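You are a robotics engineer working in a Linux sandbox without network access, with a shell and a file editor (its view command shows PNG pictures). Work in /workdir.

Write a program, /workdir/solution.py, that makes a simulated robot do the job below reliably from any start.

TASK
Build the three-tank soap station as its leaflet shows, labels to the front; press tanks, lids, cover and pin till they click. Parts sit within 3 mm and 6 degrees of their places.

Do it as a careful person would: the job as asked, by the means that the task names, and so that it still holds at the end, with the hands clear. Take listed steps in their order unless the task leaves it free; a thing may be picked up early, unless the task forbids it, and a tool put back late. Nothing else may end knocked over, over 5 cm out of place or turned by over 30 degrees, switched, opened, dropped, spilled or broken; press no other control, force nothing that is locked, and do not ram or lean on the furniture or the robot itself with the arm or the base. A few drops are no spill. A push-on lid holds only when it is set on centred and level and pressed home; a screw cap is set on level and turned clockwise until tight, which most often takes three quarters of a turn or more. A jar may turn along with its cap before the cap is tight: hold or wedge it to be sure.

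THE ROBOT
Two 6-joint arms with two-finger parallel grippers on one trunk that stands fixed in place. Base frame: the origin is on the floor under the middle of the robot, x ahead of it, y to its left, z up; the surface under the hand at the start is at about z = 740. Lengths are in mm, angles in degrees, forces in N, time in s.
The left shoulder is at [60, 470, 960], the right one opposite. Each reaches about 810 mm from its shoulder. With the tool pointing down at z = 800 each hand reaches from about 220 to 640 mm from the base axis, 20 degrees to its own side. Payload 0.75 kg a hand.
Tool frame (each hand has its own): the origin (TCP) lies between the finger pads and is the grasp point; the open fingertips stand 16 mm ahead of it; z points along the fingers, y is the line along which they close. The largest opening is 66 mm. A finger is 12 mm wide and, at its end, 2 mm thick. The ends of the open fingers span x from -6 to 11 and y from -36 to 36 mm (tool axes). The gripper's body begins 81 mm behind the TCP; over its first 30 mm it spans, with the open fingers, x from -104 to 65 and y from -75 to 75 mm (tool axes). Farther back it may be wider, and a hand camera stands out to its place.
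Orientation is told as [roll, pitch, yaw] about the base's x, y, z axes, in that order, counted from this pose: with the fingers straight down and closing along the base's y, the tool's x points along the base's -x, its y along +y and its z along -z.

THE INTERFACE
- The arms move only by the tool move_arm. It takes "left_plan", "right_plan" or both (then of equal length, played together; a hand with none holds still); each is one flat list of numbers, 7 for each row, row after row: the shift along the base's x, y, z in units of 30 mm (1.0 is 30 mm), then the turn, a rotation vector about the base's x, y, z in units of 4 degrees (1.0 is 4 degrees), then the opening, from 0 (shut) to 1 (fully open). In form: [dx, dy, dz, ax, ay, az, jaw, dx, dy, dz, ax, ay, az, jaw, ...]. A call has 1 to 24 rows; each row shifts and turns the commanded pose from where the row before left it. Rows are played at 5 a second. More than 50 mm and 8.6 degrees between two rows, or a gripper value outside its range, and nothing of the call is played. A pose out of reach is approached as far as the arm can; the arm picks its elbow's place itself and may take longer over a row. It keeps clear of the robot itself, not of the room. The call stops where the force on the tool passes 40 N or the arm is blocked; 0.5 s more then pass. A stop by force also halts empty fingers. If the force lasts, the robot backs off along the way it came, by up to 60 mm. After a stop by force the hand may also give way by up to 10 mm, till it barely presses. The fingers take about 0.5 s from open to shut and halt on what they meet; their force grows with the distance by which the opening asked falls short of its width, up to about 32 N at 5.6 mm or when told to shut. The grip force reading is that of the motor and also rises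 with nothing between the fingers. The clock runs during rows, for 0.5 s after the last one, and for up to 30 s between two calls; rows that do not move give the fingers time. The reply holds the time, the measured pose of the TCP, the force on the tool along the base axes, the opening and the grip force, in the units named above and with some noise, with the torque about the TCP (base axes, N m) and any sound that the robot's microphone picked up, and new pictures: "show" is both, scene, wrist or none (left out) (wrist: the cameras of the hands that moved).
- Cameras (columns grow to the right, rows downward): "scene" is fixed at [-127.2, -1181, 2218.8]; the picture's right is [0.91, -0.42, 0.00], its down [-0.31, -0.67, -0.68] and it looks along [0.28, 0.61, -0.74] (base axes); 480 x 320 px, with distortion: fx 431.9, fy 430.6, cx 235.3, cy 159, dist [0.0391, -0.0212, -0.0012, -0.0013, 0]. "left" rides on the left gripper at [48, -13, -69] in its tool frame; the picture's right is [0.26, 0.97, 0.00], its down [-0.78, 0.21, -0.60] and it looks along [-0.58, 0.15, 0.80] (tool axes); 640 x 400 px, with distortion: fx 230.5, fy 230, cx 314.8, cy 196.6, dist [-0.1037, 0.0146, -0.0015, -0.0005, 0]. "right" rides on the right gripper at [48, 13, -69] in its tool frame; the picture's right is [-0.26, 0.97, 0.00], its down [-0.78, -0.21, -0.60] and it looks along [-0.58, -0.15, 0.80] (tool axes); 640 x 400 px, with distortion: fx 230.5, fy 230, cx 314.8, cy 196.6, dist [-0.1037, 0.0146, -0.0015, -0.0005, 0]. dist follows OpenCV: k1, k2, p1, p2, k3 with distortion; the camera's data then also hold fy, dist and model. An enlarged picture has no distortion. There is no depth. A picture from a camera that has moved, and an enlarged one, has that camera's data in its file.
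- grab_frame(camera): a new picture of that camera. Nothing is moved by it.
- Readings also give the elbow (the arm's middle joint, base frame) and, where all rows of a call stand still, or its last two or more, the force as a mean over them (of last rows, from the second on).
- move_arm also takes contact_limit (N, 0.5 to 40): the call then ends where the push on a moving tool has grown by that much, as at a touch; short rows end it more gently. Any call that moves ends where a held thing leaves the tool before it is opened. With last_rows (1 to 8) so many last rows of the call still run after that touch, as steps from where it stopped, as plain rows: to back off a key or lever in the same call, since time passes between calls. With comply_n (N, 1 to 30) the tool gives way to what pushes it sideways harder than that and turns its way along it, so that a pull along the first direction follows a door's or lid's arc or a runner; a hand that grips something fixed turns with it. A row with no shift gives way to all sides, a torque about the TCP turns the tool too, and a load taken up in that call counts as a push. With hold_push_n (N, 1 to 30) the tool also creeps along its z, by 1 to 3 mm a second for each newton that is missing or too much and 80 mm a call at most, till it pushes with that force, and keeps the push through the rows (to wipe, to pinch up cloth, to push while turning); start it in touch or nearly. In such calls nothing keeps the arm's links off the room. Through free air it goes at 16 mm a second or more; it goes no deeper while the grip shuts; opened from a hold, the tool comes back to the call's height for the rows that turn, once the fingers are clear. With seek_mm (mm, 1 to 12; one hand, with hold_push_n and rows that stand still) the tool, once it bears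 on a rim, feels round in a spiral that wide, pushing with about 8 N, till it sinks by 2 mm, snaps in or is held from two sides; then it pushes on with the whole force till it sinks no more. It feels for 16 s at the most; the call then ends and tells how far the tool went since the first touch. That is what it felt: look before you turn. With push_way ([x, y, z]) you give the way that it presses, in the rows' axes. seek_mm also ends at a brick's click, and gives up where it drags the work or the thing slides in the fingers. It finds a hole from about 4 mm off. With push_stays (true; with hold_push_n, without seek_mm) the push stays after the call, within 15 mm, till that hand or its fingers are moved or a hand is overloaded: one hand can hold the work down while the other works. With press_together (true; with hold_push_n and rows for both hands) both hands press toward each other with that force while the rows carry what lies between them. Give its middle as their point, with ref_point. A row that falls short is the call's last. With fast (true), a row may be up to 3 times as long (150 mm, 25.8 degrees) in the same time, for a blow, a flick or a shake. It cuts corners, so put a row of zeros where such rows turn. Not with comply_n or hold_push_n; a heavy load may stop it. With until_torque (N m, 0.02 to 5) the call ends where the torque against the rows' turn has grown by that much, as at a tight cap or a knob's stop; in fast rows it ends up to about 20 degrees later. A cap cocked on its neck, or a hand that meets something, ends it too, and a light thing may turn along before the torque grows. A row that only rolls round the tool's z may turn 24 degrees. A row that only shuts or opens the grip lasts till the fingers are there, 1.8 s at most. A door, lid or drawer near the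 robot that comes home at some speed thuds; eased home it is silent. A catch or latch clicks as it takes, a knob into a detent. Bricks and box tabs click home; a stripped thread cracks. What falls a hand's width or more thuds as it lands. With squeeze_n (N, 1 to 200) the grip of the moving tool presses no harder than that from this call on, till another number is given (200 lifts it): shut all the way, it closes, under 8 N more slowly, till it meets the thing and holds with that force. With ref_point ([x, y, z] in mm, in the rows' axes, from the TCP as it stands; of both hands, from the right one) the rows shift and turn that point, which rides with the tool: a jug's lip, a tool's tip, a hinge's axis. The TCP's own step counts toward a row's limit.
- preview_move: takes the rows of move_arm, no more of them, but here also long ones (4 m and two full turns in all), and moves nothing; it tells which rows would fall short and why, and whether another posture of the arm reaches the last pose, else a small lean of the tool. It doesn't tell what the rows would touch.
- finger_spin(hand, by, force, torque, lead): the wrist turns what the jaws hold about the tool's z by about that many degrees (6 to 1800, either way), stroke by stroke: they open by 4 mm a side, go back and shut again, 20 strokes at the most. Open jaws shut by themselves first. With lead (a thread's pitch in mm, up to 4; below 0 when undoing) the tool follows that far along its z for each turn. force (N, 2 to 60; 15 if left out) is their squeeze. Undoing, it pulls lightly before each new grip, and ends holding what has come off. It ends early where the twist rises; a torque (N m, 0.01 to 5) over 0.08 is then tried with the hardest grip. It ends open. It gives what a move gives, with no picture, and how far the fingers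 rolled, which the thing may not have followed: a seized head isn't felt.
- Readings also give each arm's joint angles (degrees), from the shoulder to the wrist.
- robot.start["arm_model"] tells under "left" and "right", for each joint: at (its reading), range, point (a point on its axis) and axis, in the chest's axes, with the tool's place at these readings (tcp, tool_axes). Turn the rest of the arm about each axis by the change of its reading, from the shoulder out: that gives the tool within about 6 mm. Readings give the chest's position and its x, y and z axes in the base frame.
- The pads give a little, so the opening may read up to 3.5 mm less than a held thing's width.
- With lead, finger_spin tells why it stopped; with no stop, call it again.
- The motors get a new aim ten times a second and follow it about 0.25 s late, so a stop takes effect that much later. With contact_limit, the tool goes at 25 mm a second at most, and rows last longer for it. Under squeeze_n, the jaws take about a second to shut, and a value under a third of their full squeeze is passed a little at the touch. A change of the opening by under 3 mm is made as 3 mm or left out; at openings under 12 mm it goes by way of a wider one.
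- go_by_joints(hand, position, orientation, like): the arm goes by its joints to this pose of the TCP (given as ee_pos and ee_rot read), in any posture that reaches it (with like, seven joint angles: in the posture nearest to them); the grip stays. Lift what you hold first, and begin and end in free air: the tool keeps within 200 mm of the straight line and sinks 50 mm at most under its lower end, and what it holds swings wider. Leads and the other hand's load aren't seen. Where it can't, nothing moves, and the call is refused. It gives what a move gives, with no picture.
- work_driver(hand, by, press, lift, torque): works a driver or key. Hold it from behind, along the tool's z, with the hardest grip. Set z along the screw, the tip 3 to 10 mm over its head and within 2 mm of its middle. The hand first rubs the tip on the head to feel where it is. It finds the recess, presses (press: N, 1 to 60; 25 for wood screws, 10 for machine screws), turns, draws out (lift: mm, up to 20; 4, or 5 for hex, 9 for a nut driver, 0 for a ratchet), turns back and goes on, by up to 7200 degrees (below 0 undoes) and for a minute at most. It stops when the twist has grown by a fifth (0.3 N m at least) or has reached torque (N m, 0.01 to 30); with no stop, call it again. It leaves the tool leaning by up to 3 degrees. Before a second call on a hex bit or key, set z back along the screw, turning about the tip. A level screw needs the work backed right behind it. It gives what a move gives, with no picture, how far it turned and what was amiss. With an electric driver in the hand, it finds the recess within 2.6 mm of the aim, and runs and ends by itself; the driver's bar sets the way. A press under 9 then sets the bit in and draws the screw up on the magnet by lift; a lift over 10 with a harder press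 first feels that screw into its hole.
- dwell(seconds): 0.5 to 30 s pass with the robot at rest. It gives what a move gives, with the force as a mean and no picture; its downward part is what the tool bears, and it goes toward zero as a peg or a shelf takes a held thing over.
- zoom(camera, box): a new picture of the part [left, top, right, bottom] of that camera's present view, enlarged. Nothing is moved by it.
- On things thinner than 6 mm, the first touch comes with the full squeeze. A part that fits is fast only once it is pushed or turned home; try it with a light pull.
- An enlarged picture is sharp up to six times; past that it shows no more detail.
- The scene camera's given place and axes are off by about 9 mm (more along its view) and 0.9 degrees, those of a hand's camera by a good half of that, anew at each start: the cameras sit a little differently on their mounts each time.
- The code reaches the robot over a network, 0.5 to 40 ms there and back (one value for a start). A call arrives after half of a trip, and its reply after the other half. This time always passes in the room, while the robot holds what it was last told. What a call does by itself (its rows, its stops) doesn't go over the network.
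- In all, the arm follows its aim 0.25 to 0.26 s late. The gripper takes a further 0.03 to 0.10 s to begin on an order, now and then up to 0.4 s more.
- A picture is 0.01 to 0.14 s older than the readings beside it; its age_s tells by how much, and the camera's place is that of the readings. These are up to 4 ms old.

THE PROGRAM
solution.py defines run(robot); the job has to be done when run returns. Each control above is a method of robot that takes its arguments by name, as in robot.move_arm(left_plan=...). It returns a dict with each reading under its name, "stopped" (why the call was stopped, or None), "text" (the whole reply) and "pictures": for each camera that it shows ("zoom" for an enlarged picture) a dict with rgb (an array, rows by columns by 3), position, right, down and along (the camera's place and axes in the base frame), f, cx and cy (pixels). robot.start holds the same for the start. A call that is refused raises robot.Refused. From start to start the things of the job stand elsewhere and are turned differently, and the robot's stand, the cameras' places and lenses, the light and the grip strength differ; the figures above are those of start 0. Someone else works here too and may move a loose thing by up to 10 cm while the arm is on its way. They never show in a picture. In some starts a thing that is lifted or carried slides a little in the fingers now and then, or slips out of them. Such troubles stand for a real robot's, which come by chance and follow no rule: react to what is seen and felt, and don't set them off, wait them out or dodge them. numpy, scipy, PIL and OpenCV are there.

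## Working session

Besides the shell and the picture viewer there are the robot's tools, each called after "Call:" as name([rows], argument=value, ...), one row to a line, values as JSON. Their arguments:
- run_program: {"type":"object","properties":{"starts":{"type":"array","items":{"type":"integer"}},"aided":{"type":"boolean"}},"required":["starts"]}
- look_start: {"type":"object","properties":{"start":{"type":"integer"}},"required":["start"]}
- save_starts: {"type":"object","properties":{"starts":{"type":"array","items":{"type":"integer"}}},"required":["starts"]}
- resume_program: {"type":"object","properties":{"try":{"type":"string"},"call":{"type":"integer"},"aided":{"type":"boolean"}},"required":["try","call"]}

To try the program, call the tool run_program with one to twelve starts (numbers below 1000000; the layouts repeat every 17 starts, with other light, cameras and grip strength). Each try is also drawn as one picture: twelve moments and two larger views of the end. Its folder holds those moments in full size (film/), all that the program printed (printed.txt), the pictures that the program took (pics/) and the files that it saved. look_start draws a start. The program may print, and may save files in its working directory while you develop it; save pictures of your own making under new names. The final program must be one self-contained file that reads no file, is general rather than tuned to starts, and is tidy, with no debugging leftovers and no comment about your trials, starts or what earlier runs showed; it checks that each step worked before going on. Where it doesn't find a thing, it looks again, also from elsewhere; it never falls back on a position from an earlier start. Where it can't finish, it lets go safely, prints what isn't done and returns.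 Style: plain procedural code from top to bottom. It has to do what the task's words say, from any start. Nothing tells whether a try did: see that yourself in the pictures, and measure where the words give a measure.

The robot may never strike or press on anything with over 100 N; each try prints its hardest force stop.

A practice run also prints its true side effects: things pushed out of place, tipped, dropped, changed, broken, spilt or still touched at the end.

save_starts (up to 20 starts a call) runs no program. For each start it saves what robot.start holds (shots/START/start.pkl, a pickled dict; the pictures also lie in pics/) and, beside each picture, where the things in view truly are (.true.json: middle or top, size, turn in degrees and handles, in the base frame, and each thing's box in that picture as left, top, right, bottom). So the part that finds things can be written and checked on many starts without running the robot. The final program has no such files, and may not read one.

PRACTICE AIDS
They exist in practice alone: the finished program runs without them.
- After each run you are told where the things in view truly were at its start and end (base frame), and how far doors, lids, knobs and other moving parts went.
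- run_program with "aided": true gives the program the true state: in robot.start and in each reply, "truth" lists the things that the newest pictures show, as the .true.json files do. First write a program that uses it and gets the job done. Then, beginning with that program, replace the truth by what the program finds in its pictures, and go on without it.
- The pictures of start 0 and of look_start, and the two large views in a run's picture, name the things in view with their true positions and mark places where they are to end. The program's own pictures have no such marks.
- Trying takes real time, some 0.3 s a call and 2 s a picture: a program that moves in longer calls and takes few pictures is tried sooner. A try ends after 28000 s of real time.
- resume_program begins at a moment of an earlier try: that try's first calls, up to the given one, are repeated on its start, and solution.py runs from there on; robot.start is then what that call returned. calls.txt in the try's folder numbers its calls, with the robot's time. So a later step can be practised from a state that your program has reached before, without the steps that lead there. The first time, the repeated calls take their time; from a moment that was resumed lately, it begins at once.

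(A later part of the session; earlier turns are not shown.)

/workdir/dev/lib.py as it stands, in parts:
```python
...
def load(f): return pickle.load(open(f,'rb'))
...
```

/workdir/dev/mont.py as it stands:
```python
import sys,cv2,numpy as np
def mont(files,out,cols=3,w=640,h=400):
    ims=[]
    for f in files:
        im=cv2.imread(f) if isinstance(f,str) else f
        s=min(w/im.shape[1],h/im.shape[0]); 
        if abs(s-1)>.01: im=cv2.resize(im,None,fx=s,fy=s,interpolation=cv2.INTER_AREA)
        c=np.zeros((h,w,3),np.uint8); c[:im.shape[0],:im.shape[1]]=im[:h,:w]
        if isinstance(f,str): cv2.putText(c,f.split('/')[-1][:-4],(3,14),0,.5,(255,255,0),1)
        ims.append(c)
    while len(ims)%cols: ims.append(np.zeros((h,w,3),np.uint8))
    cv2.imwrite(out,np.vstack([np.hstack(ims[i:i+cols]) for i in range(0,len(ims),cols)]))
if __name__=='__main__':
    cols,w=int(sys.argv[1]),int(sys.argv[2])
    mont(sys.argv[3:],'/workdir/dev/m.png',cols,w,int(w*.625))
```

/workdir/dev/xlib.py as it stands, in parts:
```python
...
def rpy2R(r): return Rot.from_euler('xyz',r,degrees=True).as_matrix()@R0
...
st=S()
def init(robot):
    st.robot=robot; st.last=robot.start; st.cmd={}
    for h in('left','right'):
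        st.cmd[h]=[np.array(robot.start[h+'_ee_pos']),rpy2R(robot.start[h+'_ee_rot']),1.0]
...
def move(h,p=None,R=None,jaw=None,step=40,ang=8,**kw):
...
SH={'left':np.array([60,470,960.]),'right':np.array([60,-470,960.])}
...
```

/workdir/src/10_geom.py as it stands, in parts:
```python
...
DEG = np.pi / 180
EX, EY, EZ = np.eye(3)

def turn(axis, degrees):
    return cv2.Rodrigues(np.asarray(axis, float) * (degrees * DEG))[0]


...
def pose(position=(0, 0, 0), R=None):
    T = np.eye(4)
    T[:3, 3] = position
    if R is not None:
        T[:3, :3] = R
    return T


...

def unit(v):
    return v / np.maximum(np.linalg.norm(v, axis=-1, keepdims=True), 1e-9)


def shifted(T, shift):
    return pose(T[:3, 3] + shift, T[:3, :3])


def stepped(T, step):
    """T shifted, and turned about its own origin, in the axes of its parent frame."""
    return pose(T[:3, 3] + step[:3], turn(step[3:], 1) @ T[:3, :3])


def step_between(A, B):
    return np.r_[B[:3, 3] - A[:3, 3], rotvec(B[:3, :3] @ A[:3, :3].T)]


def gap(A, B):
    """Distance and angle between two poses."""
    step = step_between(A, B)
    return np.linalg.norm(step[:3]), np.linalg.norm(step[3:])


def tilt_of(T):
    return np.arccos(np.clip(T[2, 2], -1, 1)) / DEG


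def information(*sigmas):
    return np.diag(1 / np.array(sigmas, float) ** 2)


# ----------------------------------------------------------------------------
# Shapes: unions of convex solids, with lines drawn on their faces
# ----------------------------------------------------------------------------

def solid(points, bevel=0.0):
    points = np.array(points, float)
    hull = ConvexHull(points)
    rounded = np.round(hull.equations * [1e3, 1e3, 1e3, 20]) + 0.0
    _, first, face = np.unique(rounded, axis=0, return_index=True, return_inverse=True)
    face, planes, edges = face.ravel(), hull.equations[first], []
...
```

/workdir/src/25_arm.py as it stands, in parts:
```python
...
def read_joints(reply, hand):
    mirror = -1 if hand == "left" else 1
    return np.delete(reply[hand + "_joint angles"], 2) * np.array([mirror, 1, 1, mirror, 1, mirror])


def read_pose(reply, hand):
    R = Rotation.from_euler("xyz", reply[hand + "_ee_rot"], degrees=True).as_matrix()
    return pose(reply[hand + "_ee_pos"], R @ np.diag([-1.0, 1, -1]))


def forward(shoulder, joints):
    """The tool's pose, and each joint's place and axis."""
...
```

View /workdir/dev/m.png

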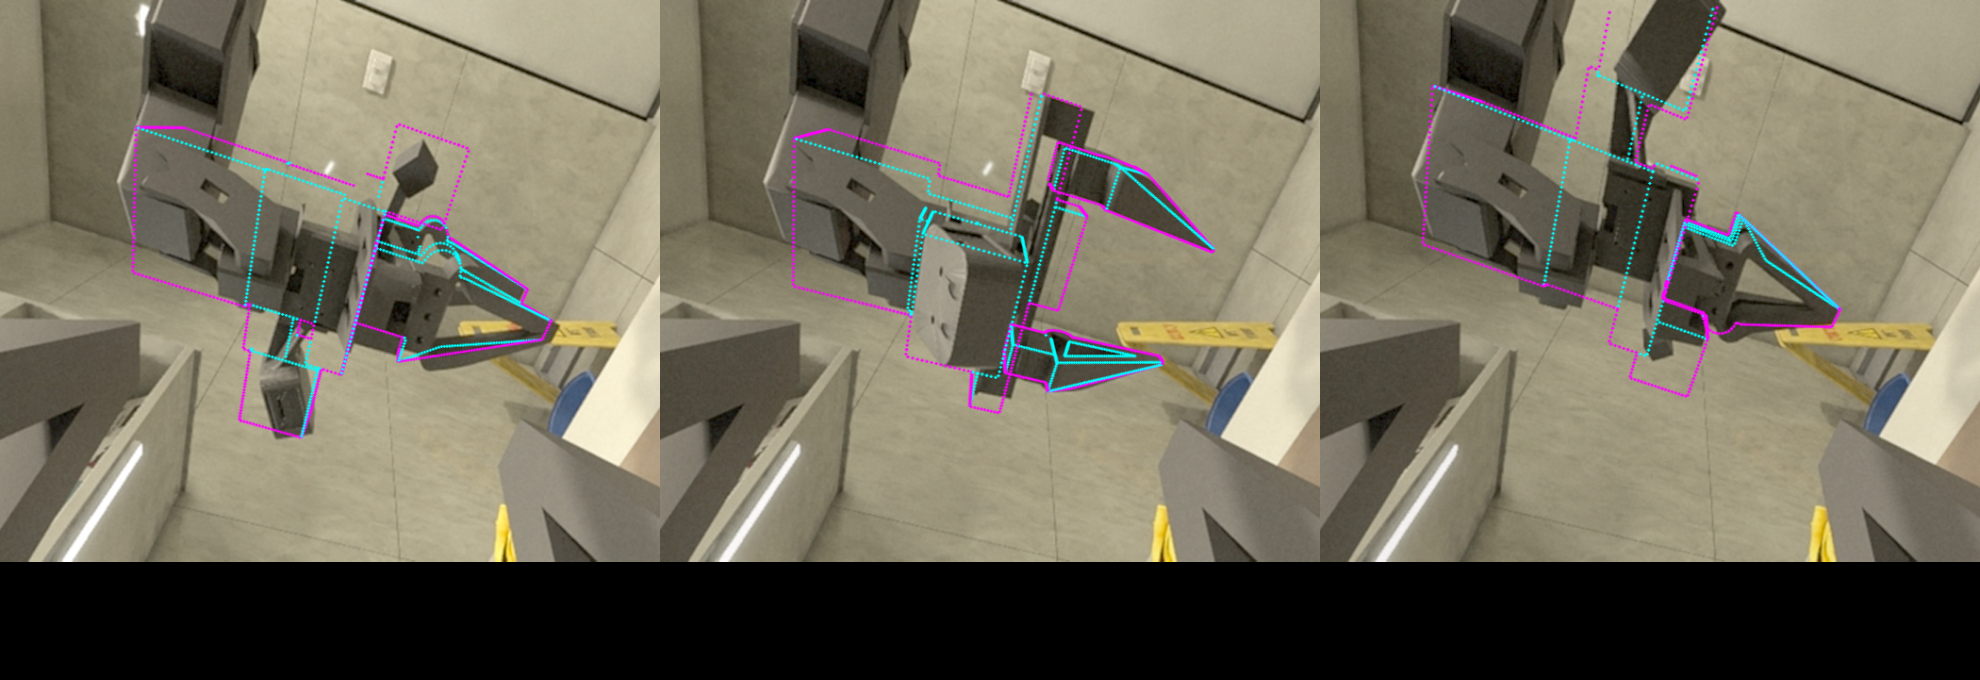

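```bash
cd /workdir; cat dev/xlib.py > solution.py; cat >> solution.py <<'E'
def run(robot):
    init(robot); log=[]; h='right'
    def rec(tag,r):
        log.append((tag,[st.cmd[h][0].copy(),st.cmd[h][1].copy()],{a:b for a,b in r.items() if a!='pictures'}))
    move('left',[300,450,1080])
    for P,rpy in(([400,-200,1000],[0,-30,0]),([470,-100,1020],[30,-50,10])):
        rec('go',move(h,P,rpy2R(rpy))); rec('dw',robot.dwell(seconds=1))
        for ax in range(3):
            for s in [1]*8+[-1]*12+[1]*4:
                p=st.cmd[h][0].copy(); p[ax]+=s; rec('s%d'%ax,move(h,p))
        rec('dw',robot.dwell(seconds=2))
        for ax in range(3):
            for s in [.5]*4+[-.5]*8+[.5]*4:
                rec('r%d'%ax,move(h,None,Rot.from_rotvec(np.eye(3)[ax]*s,degrees=True).as_matrix()@st.cmd[h][1]))
    t=st.last['time_s']
    r=robot.go_by_joints(hand=h,position=[400,-500,1000],orientation=[0,-20,170]); print(r['text'],r['time_s']-t); t=r['time_s']
    r=robot.go_by_joints(hand=h,position=[420,-170,900],orientation=[0,0,0],like=[40,20,0,90,0,70,40]); print(r['text'],r['time_s']-t)
    st.cmd[h]=[np.array([420,-170,900.]),rpy2R([0,0,0]),1]; rec('gbj',r)
    rec('sh',move(h,[420,-170,790],jaw=0))
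    for k in range(30):
        p=st.cmd[h][0].copy(); p[2]-=1.5; r=move(h,p); rec('down',r)
        if r['stopped']: print(r['stopped']); break
    r=move(h,[420,-170,790]); rec('up',r)
    r=move(h,[420,-170,750],contact_limit=6,step=4); rec('cl',r); print(r['text'])
    r=robot.move_arm(right_plan=[0,0,0,0,0,0,0]*10,hold_push_n=20); rec('hp',r); print(r['text'])
    r=robot.dwell(seconds=1); rec('hp',r); print(r['text'])
    rec('up',move(h,[420,-170,850]))
    pickle.dump(log,open('log.pkl','wb'))
E
```

```text
(no output)
```

Call:
run_program(starts=[1], aided=true)

```text
start 1: the program ran to its end; ended at 203 s after 259 calls; force stops 1, the hardest at 40 N; side effects: none; picture: runs/010_start1/film.png
truly, at the start (base frame, mm): drip pan middle [559.0, 240.0, 758.0], turned -90.0 degrees; pump unit middle [401.0, 326.0, 776.0], turned -14.0 degrees; green push plate middle [416.0, 68.0, 768.0], turned -16.0 degrees; pump unit middle [345.0, 230.0, 778.0], turned -90.0 degrees; orange push plate middle [469.0, 291.0, 768.0], turned 148.0 degrees; pump unit middle [380.0, 143.0, 776.0], turned 62.0 degrees; blue push plate middle [461.0, 203.0, 768.0], turned 77.0 degrees; soap tank middle [590.0, -420.0, 799.0], turned -90.0 degrees; soap lid middle [475.0, -330.0, 758.0], turned -90.0 degrees; lotion tank middle [590.0, -240.0, 799.0], turned -90.0 degrees; lotion lid middle [475.0, -420.0, 758.0], turned -90.0 degrees; gel tank middle [590.0, -330.0, 799.0], turned -90.0 degrees; gel lid middle [519.0, -224.0, 758.0], turned 39.0 degrees; top cover middle [365.0, -330.0, 772.0], turned -90.0 degrees; lock pin middle [296.0, -366.0, 748.0], turned 30.0 degrees; tank stand middle [495.0, -50.0, 850.0], turned -90.0 degrees
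truly, at the end (base frame, mm): drip pan middle [559.0, 240.0, 758.0], turned -90.0 degrees; pump unit middle [401.0, 326.0, 776.0], turned -14.0 degrees; green push plate middle [416.0, 68.0, 768.0], turned -16.0 degrees; pump unit middle [345.0, 230.0, 778.0], turned -90.0 degrees; orange push plate middle [469.0, 291.0, 768.0], turned 148.0 degrees; pump unit middle [380.0, 143.0, 776.0], turned 62.0 degrees; blue push plate middle [461.0, 204.0, 768.0], turned 77.0 degrees; soap tank middle [590.0, -420.0, 799.0], turned -90.0 degrees; soap lid middle [475.0, -330.0, 758.0], turned -90.0 degrees; lotion tank middle [590.0, -240.0, 799.0], turned -90.0 degrees; lotion lid middle [475.0, -420.0, 758.0], turned -90.0 degrees; gel tank middle [590.0, -330.0, 799.0], turned -90.0 degrees; gel lid middle [519.0, -224.0, 758.0], turned 39.0 degrees; top cover middle [365.0, -330.0, 772.0], turned -90.0 degrees; lock pin middle [296.0, -366.0, 748.0], turned 30.0 degrees; tank stand middle [495.0, -50.0, 850.0], turned -90.0 degrees
7, 0.6, 0.6]
left_moment: [0.01, -0.01, -0.02]
left_width: 66.1
left_gripper_force: 0.1
left_joint angles: [4.3, -22.0, 0.0, 107.4, 0.5, 94.9, 4.2]
left_elbow: [3.0, 474.0, 1260.0]
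right_ee_pos: [449.2, -158.3, 842.7]
right_ee_rot: [4.9, -7.3, -2.2]
right_contact_force: [-3.5, -1.7, 1.1]
right_moment: [0.21, -0.45, -0.01]
right_width: 0.0
right_gripper_force: 0.2
right_joint angles: [39.1, 31.1, 0.0, 87.9, -1.4, 52.3, 41.8]
right_elbow: [220.0, -339.9, 1185.9]
right joints allow a turn about the tool's z of: [130.0, -210.0]
chest position: [0.0, 0.1, 960.0]
chest axes: [[1.0, 0.0, 0.0001], [0.0, 1.0, 0.0], [-0.0001, 0.0, 1.0]]
stops so far: 1, the hardest at 40 N
stopped in row 6 (right hand): the force on the tool changed by as much as was asked; the commanded pose now lies on the row's line, as far along as the tool got
time_s: 200.2
left_ee_pos: [300.0, 450.5, 1085.0]
left_ee_rot: [-0.4, 0.3, -0.1]
left_contact_force: [-0.2, 0.2, 0.2]
left_mean force: [-0.15, -0.12, -0.11]
left_moment: [0.0, -0.01, -0.02]
left_width: 66.1
left_gripper_force: 0.1
left_joint angles: [4.3, -22.0, 0.0, 107.4, 0.5, 94.9, 4.2]
left_elbow: [3.0, 474.0, 1260.0]
right_ee_pos: [458.6, -156.1, 843.0]
right_ee_rot: [6.3, -9.2, -3.1]
right_contact_force: [-12.6, -12.8, 19.5]
right_mean force: [-10.22, -9.56, 14.2]
right_moment: [0.77, -1.03, -0.16]
right_width: 0.0
right_gripper_force: 0.0
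right_joint angles: [38.8, 31.4, 0.0, 87.7, -1.8, 50.0, 42.3]
right_elbow: [222.0, -340.0, 1185.0]
right joints allow a turn about the tool's z of: [130.0, -210.0]
chest position: [-0.4, -0.1, 960.0]
chest axes: [[1.0, 0.0, 0.0005], [0.0, 1.0, 0.0002], [-0.0005, -0.0002, 1.0]]
stops so far: 1, the hardest at 40 N
time_s: 201.7
left_ee_pos: [300.0, 450.5, 1085.0]
left_ee_rot: [-0.4, 0.3, -0.1]
left_contact_force: [0.0, 0.0, -0.5]
left_mean force: [0.19, 0.07, -0.01]
left_moment: [-0.01, 0.0, 0.02]
left_width: 66.1
left_gripper_force: 0.1
left_joint angles: [4.3, -22.0, 0.0, 107.4, 0.5, 94.9, 4.2]
left_elbow: [3.0, 474.0, 1260.0]
right_ee_pos: [458.7, -156.0, 842.9]
right_ee_rot: [6.3, -9.2, -3.1]
right_contact_force: [-15.5, -14.1, 20.9]
right_mean force: [-14.57, -13.79, 20.55]
right_moment: [1.09, -1.0, 0.01]
right_width: 0.0
right_gripper_force: 0.1
right_joint angles: [38.8, 31.5, 0.0, 87.6, -1.8, 50.0, 42.3]
right_elbow: [222.0, -340.0, 1185.0]
chest position: [-0.7, -0.1, 959.9]
chest axes: [[1.0, 0.0, 0.0007], [0.0, 1.0, 0.0002], [-0.0007, -0.0002, 1.0]]
stops so far: 1, the hardest at 40 N
```

```bash
cd /workdir; head -c 2500 runs/010_start1/printed.txt; cat > dev/fr.py <<'E'
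exec(open('/workdir/dev/lib.py').read())
log=load('runs/010_start1/log.pkl'); SH=np.array([60,-470,960.]); h='right'
def ik(T,q):
    for i in range(6):
        F,P,A=forward(SH,q); J=np.array([np.r_[np.cross(a,F[:3,3]-p)*DEG,a] for p,a in zip(P,A)]).T
        q=q+np.linalg.solve(J,step_between(F,T))
    return q
for i,(tag,cmd,r) in enumerate(log):
    if not(i<52 or 75<=i<92 or i>245): continue
    C=pose(*cmd); T=read_pose(r,h); q=read_joints(r,h)
    print(tag,'cmd',cmd[0].round(1),'err',step_between(C,T).round(1),'dq',(ik(T,q)-ik(C,q)).round(2),'F',r[h+'_contact_force'])
E
python3 dev/fr.py
```

```text
time_s: 188.1
left_ee_pos: [300.0, 450.4, 1085.0]
left_ee_rot: [-0.4, 0.3, -0.1]
left_contact_force: [0.3, -0.4, 1.7]
left_moment: [-0.01, 0.02, 0.01]
left_width: 66.1
left_gripper_force: 0.1
left_joint angles: [4.3, -22.0, 0.0, 107.4, 0.5, 94.9, 4.2]
left_elbow: [3.0, 474.0, 1260.0]
right_ee_pos: [398.3, -497.2, 996.0]
right_ee_rot: [0.3, -20.8, 169.5]
right_contact_force: [-6.4, 1.7, -2.3]
right_moment: [0.03, -0.18, -0.01]
right_width: 66.1
right_gripper_force: 0.0
right_joint angles: [-5.5, 11.1, 0.0, 90.5, 1.5, 99.1, -175.1]
right_elbow: [175.0, -481.0, 1243.0]
chest position: [-0.1, -0.1, 959.8]
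chest axes: [[1.0, 0.0, 0.0], [0.0, 1.0, 0.0], [0.0, 0.0, 1.0]] 2.799999999999983
time_s: 191.5
left_ee_pos: [300.0, 450.4, 1085.0]
left_ee_rot: [-0.4, 0.3, -0.1]
left_contact_force: [1.1, 0.1, -0.2]
left_moment: [-0.05, 0.02, -0.01]
left_width: 66.1
left_gripper_force: 0.1
left_joint angles: [4.3, -22.0, 0.0, 107.4, 0.5, 94.9, 4.2]
left_elbow: [3.0, 474.0, 1260.0]
right_ee_pos: [417.2, -175.1, 893.3]
right_ee_rot: [-0.9, 1.2, 0.3]
right_contact_force: [-5.2, -4.3, -0.1]
right_moment: [-0.15, 0.12, 0.03]
right_width: 66.1
right_gripper_force: 0.1
right_joint angles: [39.5, 26.8, 0.0, 84.2, 0.1, 70.5, 39.1]
right_elbow: [205.1, -350.1, 1200.9]
chest position: [-0.1, -0.1, 959.8]
chest axes: [[1.0, 0.0, 0.0], [0.0, 1.0, 0.0], [0.0, 0.0, 1.0]] 3.4000000000000057
stopped in row 1 (right hand): the force on the tool passed its limit at 40 N (the readings are from after the stop); the commanded pose is now the measured one
time_s: 197.7
left_ee_pos: [300.0, 450.5, 1085.0]
left_ee_rot: [-0.4, 0.3, -0.1]
left_contact_force: [0.7, 0.6, 0.6]
left_moment: [0.01, -0.01, -0.02]
left_width: 66.1
left_gripper_force: 0.1
left_joint angles: [4.3, -22.0, 0.0, 107.4, 0.5, 94.9, 4.2]
left_elbow: [3.0, 474.0, 1260.0]
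right_ee_pos: [449.2, -158.3, 842.7]
right_ee_rot: [4.9, -7.3, -2.2]
right_contact_force: [-3.5, -1.7, 1.1]
right_moment: [0.21, -0.45, -0.01]
right_width: 0.0
right_gripper_force: 0.2
right_joint angles: [39.1, 31.1, 0.0, 87.9, -1.4, 52.3, 41.8]
right_elbow: [220.0, -339.9, 1185.9]
right joints allow a turn about the tool's z of: [130.0, -210.0]
chest position: [0.0, 0.1, 960.0]
chest axes: [[1.0, 0.0, 0.0001], [0.0, 1.0, 0.0], [-0.0001, 0.0, 1.0]]
stops so far: 1, the hardest at 40 N
stopped in row 6 (right hand): the force on the tool changed by as much as was asked; the commanded pose now lies on the row's line, as far along as the tool got
time_s: 200.2
left_ee_go cmd [ 400. -200. 1000.] err [-1.1  3.  -5.8 -0.6  1.3  0.7] dq [ 0.06  1.03 -0.59  1.07  0.47 -1.26] F [3.6, 4.0, 0.2]
dw cmd [ 400. -200. 1000.] err [-0.7  1.8 -6.3 -0.8  1.   0.7] dq [ 0.05  0.93 -0.26  0.6   0.23 -1.01] F [3.5, 5.2, 0.4]
s0 cmd [ 401. -200. 1000.] err [-1.2  0.7 -6.4 -0.8  1.   0.5] dq [ 0.03  0.78 -0.05  0.53  0.26 -0.79] F [1.6, 2.7, -0.1]
s0 cmd [ 402. -200. 1000.] err [-0.9 -0.4 -6.2 -0.8  1.   0.5] dq [-0.12  0.66  0.07  0.57  0.2  -0.95] F [2.2, 2.3, -0.5]
s0 cmd [ 403. -200. 1000.] err [-1.5 -0.9 -6.  -0.9  1.   0.5] dq [-0.08  0.53  0.19  0.52  0.27 -0.98] F [0.0, 0.9, -1.2]
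s0 cmd [ 404. -200. 1000.] err [-2.1 -0.7 -5.8 -0.8  0.9  0.5] dq [ 0.03  0.42  0.32  0.41  0.2  -0.73] F [1.5, 1.6, -0.7]
s0 cmd [ 405. -200. 1000.] err [-2.5 -1.4 -5.7 -0.8  0.9  0.5] dq [-0.    0.27  0.48  0.41  0.17 -0.75] F [0.2, 0.8, -0.6]
s0 cmd [ 406. -200. 1000.] err [-3.4 -1.3 -5.4 -0.8  0.9  0.6] dq [ 0.1   0.14  0.59  0.42  0.19 -0.76] F [-1.9, 0.0, -1.7]
s0 cmd [ 407. -200. 1000.] err [-3.1 -1.6 -4.3 -0.7  0.8  0.6] dq [ 0.03  0.    0.58  0.44  0.16 -0.89] F [-2.6, -1.3, -3.0]
s0 cmd [ 408. -200. 1000.] err [-3.5 -2.1 -3.5 -0.6  0.8  0.6] dq [ 0.   -0.18  0.65  0.52  0.21 -0.91] F [-1.8, -2.0, -2.5]
s0 cmd [ 407. -200. 1000.] err [-2.3 -2.  -3.3 -0.6  0.7  0.6] dq [-0.09 -0.06  0.49  0.46  0.15 -0.96] F [-2.2, -0.9, -1.6]
s0 cmd [ 406. -200. 1000.] err [-1.2 -1.8 -3.  -0.6  0.7  0.6] dq [-0.2   0.09  0.25  0.52  0.19 -1.13] F [-0.2, -1.2, -1.3]
s0 cmd [ 405. -200. 1000.] err [-0.2 -1.6 -3.1 -0.5  0.7  0.6] dq [-0.33  0.19  0.13  0.63  0.06 -1.31] F [0.0, 0.4, -0.3]
s0 cmd [ 404. -200. 1000.] err [ 0.4 -1.  -3.  -0.4  0.7  0.5] dq [-0.34  0.34 -0.07  0.65  0.11 -1.17] F [1.9, 2.5, 0.0]
s0 cmd [ 403. -200. 1000.] err [ 1.1 -0.7 -3.  -0.4  0.7  0.4] dq [-0.41  0.44 -0.2   0.71  0.06 -1.19] F [2.7, 2.9, 1.0]
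s0 cmd [ 402. -200. 1000.] err [ 0.8  0.7 -3.1 -0.3  0.6  0.5] dq [-0.23  0.52 -0.25  0.61 -0.04 -0.96] F [4.2, 3.6, 0.6]
s0 cmd [ 401. -200. 1000.] err [ 1.   0.6 -4.3 -0.4  0.7  0.4] dq [-0.23  0.71 -0.29  0.54  0.05 -0.87] F [4.7, 3.4, 0.5]
s0 cmd [ 400. -200. 1000.] err [ 1.7  0.4 -4.6 -0.4  0.8  0.4] dq [-0.37  0.82 -0.39  0.69  0.04 -1.07] F [2.8, 3.0, 1.0]
s0 cmd [ 399. -200. 1000.] err [ 1.9  0.9 -4.6 -0.4  0.8  0.5] dq [-0.36  0.88 -0.47  0.72  0.01 -1.17] F [4.4, 3.6, -0.2]
s0 cmd [ 398. -200. 1000.] err [ 1.9  1.3 -5.3 -0.4  0.8  0.5] dq [-0.32  0.97 -0.44  0.67 -0.08 -1.07] F [4.8, 4.9, 0.7]
s0 cmd [ 397. -200. 1000.] err [ 1.9  1.7 -5.5 -0.5  0.8  0.5] dq [-0.26  1.06 -0.51  0.62 -0.03 -1.07] F [3.7, 4.5, 1.5]
s0 cmd [ 396. -200. 1000.] err [ 2.1  0.8 -6.  -0.6  0.9  0.5] dq [-0.38  1.07 -0.45  0.68 -0.   -1.18] F [4.3, 5.3, 0.0]
s0 cmd [ 397. -200. 1000.] err [ 1.   0.7 -6.1 -0.6  0.9  0.5] dq [-0.25  0.93 -0.26  0.62  0.   -1.02] F [4.8, 4.1, 0.5]
s0 cmd [ 398. -200. 1000.] err [-0.1  0.7 -6.  -0.6  0.9  0.5] dq [-0.12  0.79 -0.1   0.58  0.05 -0.88] F [2.5, 2.4, -0.8]
s0 cmd [ 399. -200. 1000.] err [-1.1  0.7 -5.9 -0.6  0.9  0.5] dq [-0.    0.67  0.03  0.54  0.09 -0.75] F [2.2, 1.8, -1.2]
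s0 cmd [ 400. -200. 1000.] err [-2.1  0.6 -5.8 -0.6  0.9  0.5] dq [ 0.1   0.53  0.19  0.5   0.12 -0.63] F [0.6, 0.9, -1.3]
s1 cmd [ 400. -199. 1000.] err [-1.8 -0.6 -5.6 -0.6  0.8  0.6] dq [-0.04  0.34  0.41  0.46 -0.07 -0.8 ] F [0.4, -0.5, -1.4]
s1 cmd [ 400. -198. 1000.] err [-1.7 -1.5 -5.4 -0.6  0.8  0.6] dq [-0.15  0.22  0.53  0.49 -0.11 -0.91] F [-1.3, -1.0, -1.7]
s1 cmd [ 400. -197. 1000.] err [-1.6 -2.4 -5.1 -0.5  0.8  0.6] dq [-0.29  0.05  0.68  0.6  -0.24 -1.1 ] F [-1.0, -1.7, -2.4]
s1 cmd [ 400. -196. 1000.] err [-0.9 -2.8 -4.  -0.4  0.7  0.6] dq [-0.4  -0.03  0.6   0.61 -0.24 -1.17] F [-1.6, -2.9, -2.0]
s1 cmd [ 400. -195. 1000.] err [-1.  -2.3 -2.5 -0.2  0.5  0.6] dq [-0.35 -0.23  0.62  0.6  -0.38 -1.1 ] F [-2.0, -3.6, -2.2]
s1 cmd [ 400. -194. 1000.] err [-1.1 -2.9 -2.2 -0.2  0.5  0.5] dq [-0.38 -0.32  0.67  0.59 -0.31 -1.05] F [-2.4, -2.5, -2.1]
s1 cmd [ 400. -193. 1000.] err [-1.1 -2.7 -0.7 -0.   0.4  0.5] dq [-0.38 -0.47  0.6   0.64 -0.29 -1.07] F [-2.5, -3.6, -1.9]
s1 cmd [ 400. -192. 1000.] err [-1.2 -2.9  0.3 -0.   0.3  0.5] dq [-0.35 -0.59  0.58  0.57 -0.22 -1.06] F [-3.4, -4.2, -2.0]
s1 cmd [ 400. -193. 1000.] err [-1.  -1.7  0.8  0.1  0.2  0.5] dq [-0.25 -0.5   0.41  0.52 -0.23 -0.98] F [-0.6, -1.7, -0.6]
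s1 cmd [ 400. -194. 1000.] err [-1.  -0.4  1.1  0.1  0.2  0.5] dq [-0.12 -0.34  0.14  0.51 -0.08 -0.9 ] F [0.2, -1.4, 0.0]
s1 cmd [ 400. -195. 1000.] err [-1.   0.6  1.1  0.1  0.2  0.5] dq [-0.02 -0.2  -0.03  0.49 -0.   -0.81] F [1.3, 1.4, 0.7]
s1 cmd [ 400. -196. 1000.] err [-0.7  1.1  1.  -0.   0.2  0.6] dq [ 0.02 -0.07 -0.18  0.46  0.07 -0.85] F [1.2, 2.2, -0.2]
s1 cmd [ 400. -197. 1000.] err [-0.2  1.4  1.  -0.   0.3  0.5] dq [-0.03  0.08 -0.4   0.57  0.21 -0.89] F [1.9, 1.3, 1.6]
s1 cmd [ 400. -198. 1000.] err [ 0.   1.9  0.8 -0.1  0.3  0.5] dq [ 0.04  0.23 -0.55  0.49  0.33 -0.79] F [2.3, 2.9, 1.3]
s1 cmd [ 400. -199. 1000.] err [ 0.   0.9 -0.9 -0.3  0.4  0.5] dq [-0.05  0.28 -0.31  0.44  0.21 -0.82] F [2.2, 4.3, 1.8]
s1 cmd [ 400. -200. 1000.] err [ 0.4  1.3 -1.5 -0.3  0.4  0.4] dq [-0.01  0.46 -0.41  0.34  0.24 -0.71] F [2.3, 4.2, 1.5]
s1 cmd [ 400. -201. 1000.] err [ 0.1  0.8 -2.9 -0.5  0.6  0.4] dq [-0.05  0.55 -0.32  0.41  0.29 -0.8 ] F [2.6, 3.8, 1.0]
s1 cmd [ 400. -202. 1000.] err [ 0.3  1.3 -3.1 -0.5  0.6  0.4] dq [-0.02  0.66 -0.41  0.4   0.29 -0.76] F [3.1, 4.8, 1.8]
s1 cmd [ 400. -203. 1000.] err [ 0.3  2.1 -3.8 -0.5  0.7  0.5] dq [ 0.02  0.81 -0.49  0.5   0.26 -0.85] F [3.9, 4.1, 1.0]
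s1 cmd [ 400. -204. 1000.] err [ 0.3  1.7 -5.3 -0.7  0.8  0.4] dq [ 0.01  0.95 -0.41  0.41  0.27 -0.72] F [4.0, 5.4, 1.1]
s1 cmd [ 400. -203. 1000.] err [ 0.2  0.6 -5.4 -0.7  0.8  0.4] dq [-0.09  0.8  -0.2   0.42  0.18 -0.8 ] F [3.8, 4.6, 0.4]
s1 cmd [ 400. -202. 1000.] err [ 0.2 -0.5 -5.3 -0.7  0.8  0.4] dq [-0.21  0.65 -0.03  0.45  0.11 -0.91] F [2.4, 2.5, -0.3]
s1 cmd [ 400. -201. 1000.] err [ 0.2 -1.4 -5.2 -0.7  0.8  0.4] dq [-0.3   0.52  0.11  0.48  0.06 -1.  ] F [-0.6, 0.3, -1.1]
s1 cmd [ 400. -200. 1000.] err [ 0.  -2.1 -5.  -0.6  0.8  0.5] dq [-0.39  0.35  0.29  0.57 -0.07 -1.12] F [1.1, -0.2, -1.0]
s2 cmd [ 400. -200. 1001.] err [-0.3 -1.8 -5.7 -0.6  0.7  0.5] dq [-0.29  0.36  0.45  0.38 -0.23 -0.87] F [-0.2, -0.7, -2.8]
s2 cmd [ 400. -200. 1002.] err [-0.5 -2.  -6.6 -0.6  0.8  0.5] dq [-0.32  0.38  0.56  0.45 -0.32 -0.88] F [-0.2, -1.0, -2.3]
r0 cmd [ 400. -200. 1000.] err [-0.5 -0.1 -2.1 -0.6  0.4  0.5] dq [ 0.01  0.28 -0.07  0.18  0.27 -0.7 ] F [0.4, 0.5, -0.7]
r0 cmd [ 400. -200. 1000.] err [-0.3  1.3 -2.2 -0.5  0.4  0.5] dq [ 0.09  0.44 -0.26  0.24  0.22 -0.66] F [2.5, 4.0, 1.3]
r0 cmd [ 400. -200. 1000.] err [-0.2  1.4 -3.9 -0.5  0.5  0.5] dq [ 0.09  0.62 -0.18  0.21  0.11 -0.55] F [2.7, 4.3, 1.9]
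r0 cmd [ 400. -200. 1000.] err [-0.2  1.6 -4.9 -0.6  0.7  0.3] dq [ 0.09  0.82 -0.29  0.31  0.25 -0.47] F [3.5, 4.5, 1.3]
r0 cmd [ 400. -200. 1000.] err [ 0.9  0.7 -4.2 -0.3  0.4  0.2] dq [-0.12  0.6  -0.06  0.2  -0.21 -0.33] F [4.4, 1.8, -0.3]
r0 cmd [ 400. -200. 1000.] err [ 0.6  0.3 -4.3 -0.   0.4  0.5] dq [-0.25  0.37  0.26  0.43 -0.62 -0.65] F [3.1, 2.3, -0.6]
r0 cmd [ 400. -200. 1000.] err [-0.1 -1.3 -4.8 -0.1  0.6  0.3] dq [-0.37  0.2   0.49  0.57 -0.54 -0.64] F [-0.5, -0.7, -3.0]
r0 cmd [ 400. -200. 1000.] err [-1.4 -2.3 -4.3 -0.1  0.7  0.2] dq [-0.33 -0.06  0.69  0.64 -0.35 -0.59] F [-2.0, -3.0, -2.4]
r0 cmd [ 400. -200. 1000.] err [-1.1 -2.6 -2.5 -0.3  0.5  0.6] dq [-0.33 -0.23  0.61  0.51 -0.27 -1.05] F [-1.3, -2.7, -3.0]
r0 cmd [ 400. -200. 1000.] err [-1.1 -2.9 -1.9 -0.   0.4  0.5] dq [-0.39 -0.42  0.77  0.53 -0.47 -0.96] F [-1.6, -2.5, -2.2]
r0 cmd [ 400. -200. 1000.] err [-1.4 -2.8  0.4  0.3  0.4  0.3] dq [-0.41 -0.65  0.6   0.76 -0.28 -0.91] F [-2.6, -3.9, -2.2]
r0 cmd [ 400. -200. 1000.] err [-1.3 -3.1  1.8  0.4  0.2  0.3] dq [-0.4  -0.85  0.64  0.63 -0.33 -0.9 ] F [-2.8, -3.5, -1.5]
r0 cmd [ 400. -200. 1000.] err [-0.6 -2.1  2.1  0.2 -0.   0.2] dq [-0.23 -0.59  0.32  0.28 -0.09 -0.49] F [-0.8, -1.0, 0.7]
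r0 cmd [ 400. -200. 1000.] err [-1.4 -1.3  1.8 -0.2  0.2  0.5] dq [-0.06 -0.42  0.1   0.34  0.29 -0.9 ] F [0.3, 0.3, 0.9]
r0 cmd [ 400. -200. 1000.] err [-0.4  0.4  1.7  0.2  0.1  0.5] dq [-0.09 -0.24 -0.08  0.45 -0.04 -0.8 ] F [1.3, 3.8, 3.2]
r0 cmd [ 400. -200. 1000.] err [ 0.2  0.9  1.6 -0.1 -0.   0.5] dq [-0.   -0.03 -0.28  0.22  0.1  -0.76] F [2.6, 2.4, 2.7]
r1 cmd [ 400. -200. 1000.] err [-0.1  0.7  0.9  0.1 -0.2  0.4] dq [ 0.05 -0.16  0.09 -0.02 -0.28 -0.32] F [2.4, 3.2, 0.8]
gbj cmd [ 420. -170.  900.] err [-2.8 -5.1 -6.7 -0.9  1.2  0.3] dq [-0.29  0.43  0.66  0.07  0.41 -0.62] F [-5.2, -4.3, -0.1]
sh cmd [ 420. -170.  790.] err [25.9  9.9 53.1  4.  -6.4 -1.9] dq [-0.61 -5.22 -1.96 -1.32 -0.25  1.97] F [-1.1, -6.0, 35.3]
down cmd [ 420.  -170.   788.5] err [27.3 10.5 53.9  4.3 -6.8 -1.8] dq [-0.65 -5.34 -1.86 -1.37 -0.72  1.94] F [-2.2, -5.0, 37.4]
down cmd [ 420. -170.  787.] err [27.9 10.6 55.1  4.3 -6.9 -1.8] dq [-0.66 -5.44 -1.95 -1.45 -0.62  1.97] F [-0.5, -4.9, 38.6]
down cmd [ 420.  -170.   785.5] err [28.4 10.7 56.3  4.4 -7.1 -1.8] dq [-0.66 -5.62 -1.87 -1.52 -0.74  2.  ] F [-2.8, -7.5, 38.6]
down cmd [ 420. -170.  784.] err [28.9 11.  59.5  4.4 -7.4 -1.8] dq [-0.59 -5.97 -1.91 -1.78 -0.56  2.2 ] F [-2.8, -0.3, 1.2]
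up cmd [ 420. -170.  790.] err [26.5  9.8 53.4  4.1 -6.6 -1.8] dq [-0.65 -5.3  -1.86 -1.37 -0.49  1.85] F [-2.8, -1.8, -0.7]
cl cmd [ 420. -170.  750.] err [29.2 11.7 92.7  4.8 -7.4 -1.9] dq [ -0.67 -10.    -1.94  -1.41   3.24   2.  ] F [-3.5, -1.7, 1.1]
hp cmd [ 420. -170.  750.] err [38.6 13.9 93.   6.  -9.4 -2.6] dq [-1.04 -9.78 -2.1  -1.83  0.84  2.6 ] F [-12.6, -12.8, 19.5]
hp cmd [ 420. -170.  750.] err [38.7 14.  92.9  6.  -9.4 -2.6] dq [-1.03 -9.75 -2.13 -1.83  0.85  2.6 ] F [-15.5, -14.1, 20.9]
up cmd [ 420. -170.  850.] err [30.6 11.9 46.8  3.1 -5.6 -1.8] dq [-0.72 -1.87 -6.28 -1.32  1.91  1.64] F [-0.8, -1.4, -4.8]
```

```bash
cd /workdir; cat >> dev/fr.py <<'E'
print()
X=[];Y=[]
for i,(tag,cmd,r) in enumerate(log):
    C=pose(*cmd); T=read_pose(r,h); q=read_joints(r,h); F,P,A=forward(SH,q)
    J=np.array([np.r_[np.cross(a,F[:3,3]-p)/1000,a] for p,a in zip(P,A)]).T
    X.append(ik(T,q)-ik(C,q)); Y.append(J.T@np.r_[r[h+'_contact_force'],r[h+'_moment']])
X=np.array(X);Y=np.array(Y)
for a,b in((2,122),(124,244),(244,249)):
    print(a,b,[np.polyfit(X[a:b,j],Y[a:b,j],1).round(2) for j in range(6)], [np.corrcoef(X[a:b,j],Y[a:b,j])[0,1].round(2) for j in range(6)]); print('  range',np.percentile(X[a:b],3,axis=0),np.percentile(X[a:b],97,axis=0))
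print(np.c_[X[244:249],Y[244:249]])
E
python3 dev/fr.py | tail -12
```

```text
2 122 [array([0.68, 0.16]), array([-0.07,  0.28]), array([ 2.86, -0.48]), array([-0.15,  0.08]), array([-1.11, -0.17]), array([-0.01, -0.  ])] [np.float64(0.31), np.float64(-0.05), np.float64(0.93), np.float64(-0.2), np.float64(-0.49), np.float64(-0.07)]
  range [-0.41 -0.59 -0.5  -0.03 -0.53 -1.24] [ 0.12  0.94  0.72  0.77  0.35 -0.23]
124 244 [array([0.94, 0.35]), array([ 0.42, -0.01]), array([ 2.4 , -0.06]), array([-0.01,  0.02]), array([-0.76,  0.51]), array([-0.  , -0.02])] [np.float64(0.39), np.float64(0.32), np.float64(0.94), np.float64(-0.15), np.float64(-0.48), np.float64(-0.11)]
  range [-0.63 -0.5  -0.51  2.58  0.05 -5.5 ] [-0.1   1.04  0.72  5.34  1.01 -2.76]
244 249 [array([4.84, 0.95]), array([ 3.61, -1.27]), array([ 5.71, -0.68]), array([ 0.27, -0.81]), array([ 3.73, -0.75]), array([0.11, 0.3 ])] [np.float64(0.89), np.float64(1.0), np.float64(0.99), np.float64(0.81), np.float64(0.91), np.float64(0.86)]
  range [-0.64 -5.33 -1.95 -1.36 -0.67 -4.  ] [-0.07  0.43  0.59  3.99  0.4   1.97]
[[ -0.04   0.39   0.05   2.26   0.09  -2.24   0.15  -0.01   0.05  -0.04  -0.05  -0.04]
 [ -0.31   0.37  -0.01   4.23   0.34  -4.24   0.11  -0.19  -0.07   0.02  -0.08   0.01]
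 [ -0.29   0.43   0.66   0.07   0.41  -0.62   0.03   0.68   2.29  -0.05   1.53  -0.03]
 [ -0.61  -5.22  -1.96  -1.32  -0.25   1.97  -2.71 -19.75 -11.4   -1.51  -2.75   0.61]
 [ -0.65  -5.34  -1.86  -1.37  -0.72   1.94  -2.01 -20.89 -12.04  -1.43  -2.9    0.6 ]]
```

```bash
cd /workdir; python3 - <<'E'
import re
s=open('src/10_geom.py').read()
a=s.index('def turn('); b=s.index('def tilt_of')
new='''def unit(v):
    return v / np.maximum(np.linalg.norm(v, axis=-1, keepdims=True), 1e-9)


def turn(axis, degrees):
    """Rotation matrices; like the helpers below, it also takes stacks."""
    vector = np.asarray(axis, float) * (np.asarray(degrees, float)[..., None] * DEG)
    return Rotation.from_rotvec(vector.reshape(-1, 3)).as_matrix().reshape(*vector.shape, 3)


def rotvec(R):
    return Rotation.from_matrix(R.reshape(-1, 3, 3)).as_rotvec().reshape(R.shape[:-1]) / DEG


def pose(position=(0, 0, 0), R=np.eye(3)):
    T = np.zeros((*np.broadcast_shapes(np.shape(position)[:-1], R.shape[:-2]), 4, 4))
    T[..., :3, :3], T[..., :3, 3], T[..., 3, 3] = R, position, 1
    return T


def inv(T):
    R = np.swapaxes(T[..., :3, :3], -1, -2)
    return pose(-(R @ T[..., :3, 3:])[..., 0], R)


def apply(T, points):
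    origin = T[..., :3, 3] if T.ndim == 2 or np.ndim(points) == 1 else T[..., None, :3, 3]
    return np.asarray(points, float) @ np.swapaxes(T[..., :3, :3], -1, -2) + origin


def shifted(T, shift):
    return pose(T[..., :3, 3] + shift, T[..., :3, :3])


def stepped(T, step):
    """T shifted, and turned about its own origin, in the axes of its parent frame."""
    step = np.asarray(step, float)
    return pose(T[..., :3, 3] + step[..., :3], turn(step[..., 3:], 1) @ T[..., :3, :3])


def step_between(A, B):
    R = B[..., :3, :3] @ np.swapaxes(A[..., :3, :3], -1, -2)
    return np.concatenate([B[..., :3, 3] - A[..., :3, 3], rotvec(R)], -1)


def gap(A, B):
    """Distance and angle between two poses."""
    step = step_between(A, B)
    return np.linalg.norm(step[..., :3], axis=-1), np.linalg.norm(step[..., 3:], axis=-1)


'''
s=s[:a]+new+s[b:]
open('src/10_geom.py','w').write(s)
E
cat > src/25_arm.py <<'E'


# ----------------------------------------------------------------------------
# Arm kinematics. Joints are counted for both arms as for the right one
# ----------------------------------------------------------------------------

UPPER_ARM, FOREARM, HAND = np.array([60.0, 0, 300]), 300.0, 199.7
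JOINT_AXES = (EZ, EY, EY, EZ, EY, EZ)
JOINT_LINKS = (0 * EZ, UPPER_ARM, FOREARM * EZ, 0 * EZ, 0 * EZ, HAND * EZ)
JOINT_LOW = np.array([-120, -80, 24, -170, 10, -170.0])    # inside the real ranges, and clear of the
JOINT_HIGH = np.array([120, 66, 160, 170, 110, 170.0])     # stretched elbow and the straight wrist
MIRROR = {"left": np.array([-1, 1, 1, -1, 1, -1]), "right": np.ones(6)}


def forward(joints):
    """The tool's pose from the shoulder, and each joint's place and axis."""
    R, p, places, axes = np.eye(3), np.zeros((*joints.shape[:-1], 3)), [], []
    for j, (axis, link) in enumerate(zip(JOINT_AXES, JOINT_LINKS)):
        R = R @ turn(axis, joints[..., j])
        places.append(p)
        axes.append(R @ axis)
        p = p + R @ link
    return pose(p, R), np.stack(places, -2), np.stack(axes, -2)


def jacobian(joints):
    """The tool's step for one degree of each joint."""
    T, places, axes = forward(joints)
    return np.hstack([np.cross(axes, T[:3, 3] - places) * DEG, axes]).T


def backward(T):
    """The joints for tool poses from the shoulder: elbow up, wrist bent the one way."""
    x, y, z = np.moveaxis(T[..., :3, 3] - HAND * T[..., :3, 2], -1, 0)
    upper, offset = np.linalg.norm(UPPER_ARM), np.arctan2(UPPER_ARM[0], UPPER_ARM[2])
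    bend = np.arccos(np.clip((x * x + y * y + z * z - upper ** 2 - FOREARM ** 2) / (2 * upper * FOREARM), -1, 1))
    lean = np.arctan2(np.hypot(x, y), z) - np.arctan2(FOREARM * np.sin(bend), upper + FOREARM * np.cos(bend))
    waist, shoulder, elbow = np.arctan2(y, x) / DEG, (lean - offset) / DEG, (bend + offset) / DEG
    W = turn(EY, -shoulder - elbow) @ turn(EZ, -waist) @ T[..., :3, :3]
    wrist = (np.arctan2(W[..., 1, 2], W[..., 0, 2]), np.arccos(np.clip(W[..., 2, 2], -1, 1)),
             np.arctan2(W[..., 2, 1], -W[..., 2, 0]))
    return np.stack([waist, shoulder, elbow, *(np.array(wrist) / DEG)], -1)


def joint_room(joints):
    """How many degrees the nearest joint limit is away."""
    return np.minimum(joints - JOINT_LOW, JOINT_HIGH - joints).min(-1)


def read_pose(reply, hand):
    R = Rotation.from_euler("xyz", reply[hand + "_ee_rot"], degrees=True).as_matrix()
    return pose(reply[hand + "_ee_pos"], R @ np.diag([-1.0, 1, -1]))


def read_joints(reply, hand, shoulder):
    """The joint readings, sharpened by the finer reading of the tool's pose."""
    joints = np.delete(reply[hand + "_joint angles"], 2) * MIRROR[hand]
    miss = step_between(shifted(forward(joints)[0], shoulder), read_pose(reply, hand))
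    J, weight = jacobian(joints), information(0.15, 0.15, 0.15, 0.05, 0.05, 0.05)
    return joints + np.linalg.solve(J.T @ weight @ J + np.eye(6) / 0.07 ** 2, J.T @ weight @ miss)
E
cat > src/40_motion.py <<'E'


# ----------------------------------------------------------------------------
# Moving an arm. The joints lag their aim by sag and friction, which are learnt
# on the way; the aim is kept by counting the rows
# ----------------------------------------------------------------------------

FULL_WIDTH = 66.0
FRICTION = np.array([0.22, 0.85, 0.55, 0.3, 0.3, 0.3])        # degrees
STIFFNESS = np.array([3.5, 3.6, 5.5, 1.1, 2.5, 0.3])          # N m per degree


class Trouble(Exception):
    """A step did not go as planned."""


def make_arm(start, hand):
    shoulder = np.array(start["arm_model"][hand]["point"][1]) + [0, 0, round(start["chest position"][2])]
    joints = read_joints(start, hand, shoulder)
    return Record(hand=hand, side=1 if hand == "left" else -1, shoulder=shoulder, joints=joints,
                  aim=forward(joints)[0], lag=np.c_[np.zeros(6), FRICTION], lean=np.zeros(6),
                  lag_cov=np.array([np.diag([0.3, 0.1 * f]) for f in FRICTION]),
                  error=np.zeros(18), opening=FULL_WIDTH, width=FULL_WIDTH, held=None)


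def take_readings(cell, reply):
    cell.reply = reply
    for arm in cell.arms:
        arm.joints = read_joints(reply, arm.hand, arm.shoulder)
        arm.width = reply[arm.hand + "_width"]


def base_pose(arm):
    return stepped(pose(arm.shoulder), arm.error[6:12])


def tool_pose(arm, joints=None):
    """Where the tool truly is at these readings, by the errors learnt so far."""
    return base_pose(arm) @ forward((arm.joints if joints is None else joints) + arm.error[:6])[0]


def joints_for(arm, T):
    return backward(inv(base_pose(arm)) @ T) - arm.error[:6]


def learn_lag(arm, travel):
    """One Kalman step for each joint that was last driven one way."""
    seen = backward(arm.aim) - arm.joints
    arm.lag_cov[:, 0, 0] += 0.003 + 0.002 * travel
    arm.lag_cov[:, 1, 1] += 0.0001 + 0.00005 * travel
    for j in np.flatnonzero(arm.lean):
        h, P = np.array([1, arm.lean[j]]), arm.lag_cov[j]
        gain = P @ h / (h @ P @ h + 0.1 ** 2)
        arm.lag[j] += gain * np.clip(seen[j] - h @ arm.lag[j], -1.5, 1.5)
        arm.lag_cov[j] = P - np.outer(gain, h @ P)
    arm.lag[:, 1] = np.clip(arm.lag[:, 1], 0.3 * FRICTION, 2.5 * FRICTION)


def send_aims(cell, arm, aims, **options):
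    """Plays tool poses as rows. Returns why the robot stopped, if it did."""
    poses = [arm.aim]
    for aim in aims:
        step = step_between(poses[-1], aim)
        count = int(max(np.linalg.norm(step[:3]) / 48, np.linalg.norm(step[3:]) / 8.3)) + 1
        poses += list(stepped(poses[-1], np.outer(np.arange(1, count + 1) / count, step)))
    poses = np.array(poses)
    rows = np.c_[step_between(poses[:-1], poses[1:]) / [30, 30, 30, 4, 4, 4], np.full(len(poses) - 1, arm.opening / FULL_WIDTH)]
    for first in range(0, len(rows), 24):
        reply = cell.robot.move_arm(**{arm.hand + "_plan": rows[first:first + 24].ravel().tolist()}, **options)
        take_readings(cell, reply)
        if reply["stopped"]:
            arm.aim = forward(arm.joints)[0]
            arm.lag_cov[:, 0, 0] += 0.3
            return reply["stopped"]
    arm.aim = poses[-1]
    return None


def drive(cell, arm, path, torque=None, **options):
    """Moves through joint angles, one a row. A torque is added when the tool is to press."""
    start, reached, aims = arm.joints, arm.joints, []
    for joints in path:
        arm.lean = np.sign(joints - reached) * (np.abs(joints - reached) > 0.05)
        reached = np.where(arm.lean, joints, reached)
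        aims.append(joints + arm.lag[:, 0] + arm.lag[:, 1] * arm.lean + (0 if torque is None else torque / STIFFNESS))
    stopped = send_aims(cell, arm, forward(np.array(aims))[0], **options)
    if stopped:
        raise Trouble(f"the {arm.hand} arm stopped: {stopped}")
    if torque is None:
        learn_lag(arm, np.abs(arm.joints - start).max())


def joint_path(start, end, speed=1.0):
    """Rows from one posture to another, slowing toward the end."""
    poses = forward(np.linspace(start, end, 9))[0]
    distance, angle = gap(poses[:-1], poses[1:])
    count = int(max(distance.max() / 36, angle.max() / 7) * 8 / speed) + 1
    shares = np.r_[np.arange(1, count), count - 0.3, count] / count
    return start + np.outer(shares, end - start)


def line_path(arm, end, step=8.0):
    start = tool_pose(arm)
    distance, angle = gap(start, end)
    count = int(max(distance / step, angle * 4 / step)) + 1
    return joints_for(arm, stepped(start, np.outer(np.arange(1, count + 1) / count, step_between(start, end))))
E
cat > dev/build.py <<'E'
import glob,sys
src=''.join(open(f).read() for f in sorted(glob.glob('/workdir/src/*.py')))
if len(sys.argv)>1: src+='\n\nimport pickle\nnp.set_printoptions(precision=2,suppress=True,linewidth=170)\n'+'\n'.join(open(f).read() for f in sys.argv[1:])
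open('/workdir/solution.py','w').write(src); compile(src,'s','exec'); print(len(src.splitlines()),'lines')
E
cat > dev/t_motion.py <<'E'
def run(robot):
    cell=Record(robot=robot,arms=[make_arm(robot.start,h) for h in('left','right')]); L,R=cell.arms; rng=np.random.default_rng(0); log=[]
    def tp(p,rpy): return pose(p,Rotation.from_euler('xyz',rpy,degrees=True).as_matrix()@np.diag([-1.,1,-1]))
    def rec(tag,arm,T,**k): log.append(dict(tag=tag,h=arm.hand,T=T,Tr=tool_pose(arm),q=arm.joints,aim=backward(arm.aim),lag=arm.lag.copy(),lean=arm.lean,W=np.r_[cell.reply.get(arm.hand+'_mean force',cell.reply[arm.hand+'_contact_force']),cell.reply[arm.hand+'_moment']],**k))
    drive(cell,L,joint_path(L.joints,joints_for(L,tp([300,520,1090],[0,0,0]))))
    for P,rpy in(([400,-300,1000],[0,-30,0]),([470,-100,1060],[30,-50,10]),([560,-420,960],[0,-10,60])):
        T=tp(P,rpy); drive(cell,R,joint_path(R.joints,joints_for(R,T))); rec('go',R,T)
        for k in range(5):
            T=shifted(T,rng.normal(size=3)*3)
            for i in range(3): drive(cell,R,line_path(R,T)); rec('it%d'%i,R,T)
        for k in range(6):
            T=shifted(T,[0,0,-4]); drive(cell,R,line_path(R,T,2)); rec('dn',R,T)
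    R.opening=0
    for P,rpy in(([420,-245,800],[0,0,-90]),([420,-245,800],[0,-40,0]),([420,-245,800],[35,0,0])):
        T=tp(P,rpy); drive(cell,R,joint_path(R.joints,joints_for(R,shifted(T,[0,0,120])))); drive(cell,R,line_path(R,T,20))
        for k in range(20):
            T=shifted(T,[0,0,-3]); drive(cell,R,line_path(R,T,3),torque=np.zeros(6)); rec('t',R,T)
            if tool_pose(R)[2,3]-T[2,3]>3.5: break
        q=R.joints; T=tool_pose(R); J=jacobian(q); tip=T[:3,:3]@[3,0,16]/1000
        for F in(5,10,15,20,25,15,5):
            f=np.array([0,0,-F]); tau=(J[:3]/DEG/1000).T@f+J[3:].T@np.cross(tip,f)
            send_aims(cell,R,[forward(q+R.lag[:,0]+tau/STIFFNESS)[0]]*1); take_readings(cell,robot.dwell(seconds=.6)); rec('p',R,T,F=F,tau=tau)
        drive(cell,R,line_path(R,shifted(T,[0,0,150]),15))
    pickle.dump(log,open('log.pkl','wb'))
E
python3 dev/build.py dev/t_motion.py
```

```text
604 lines
```

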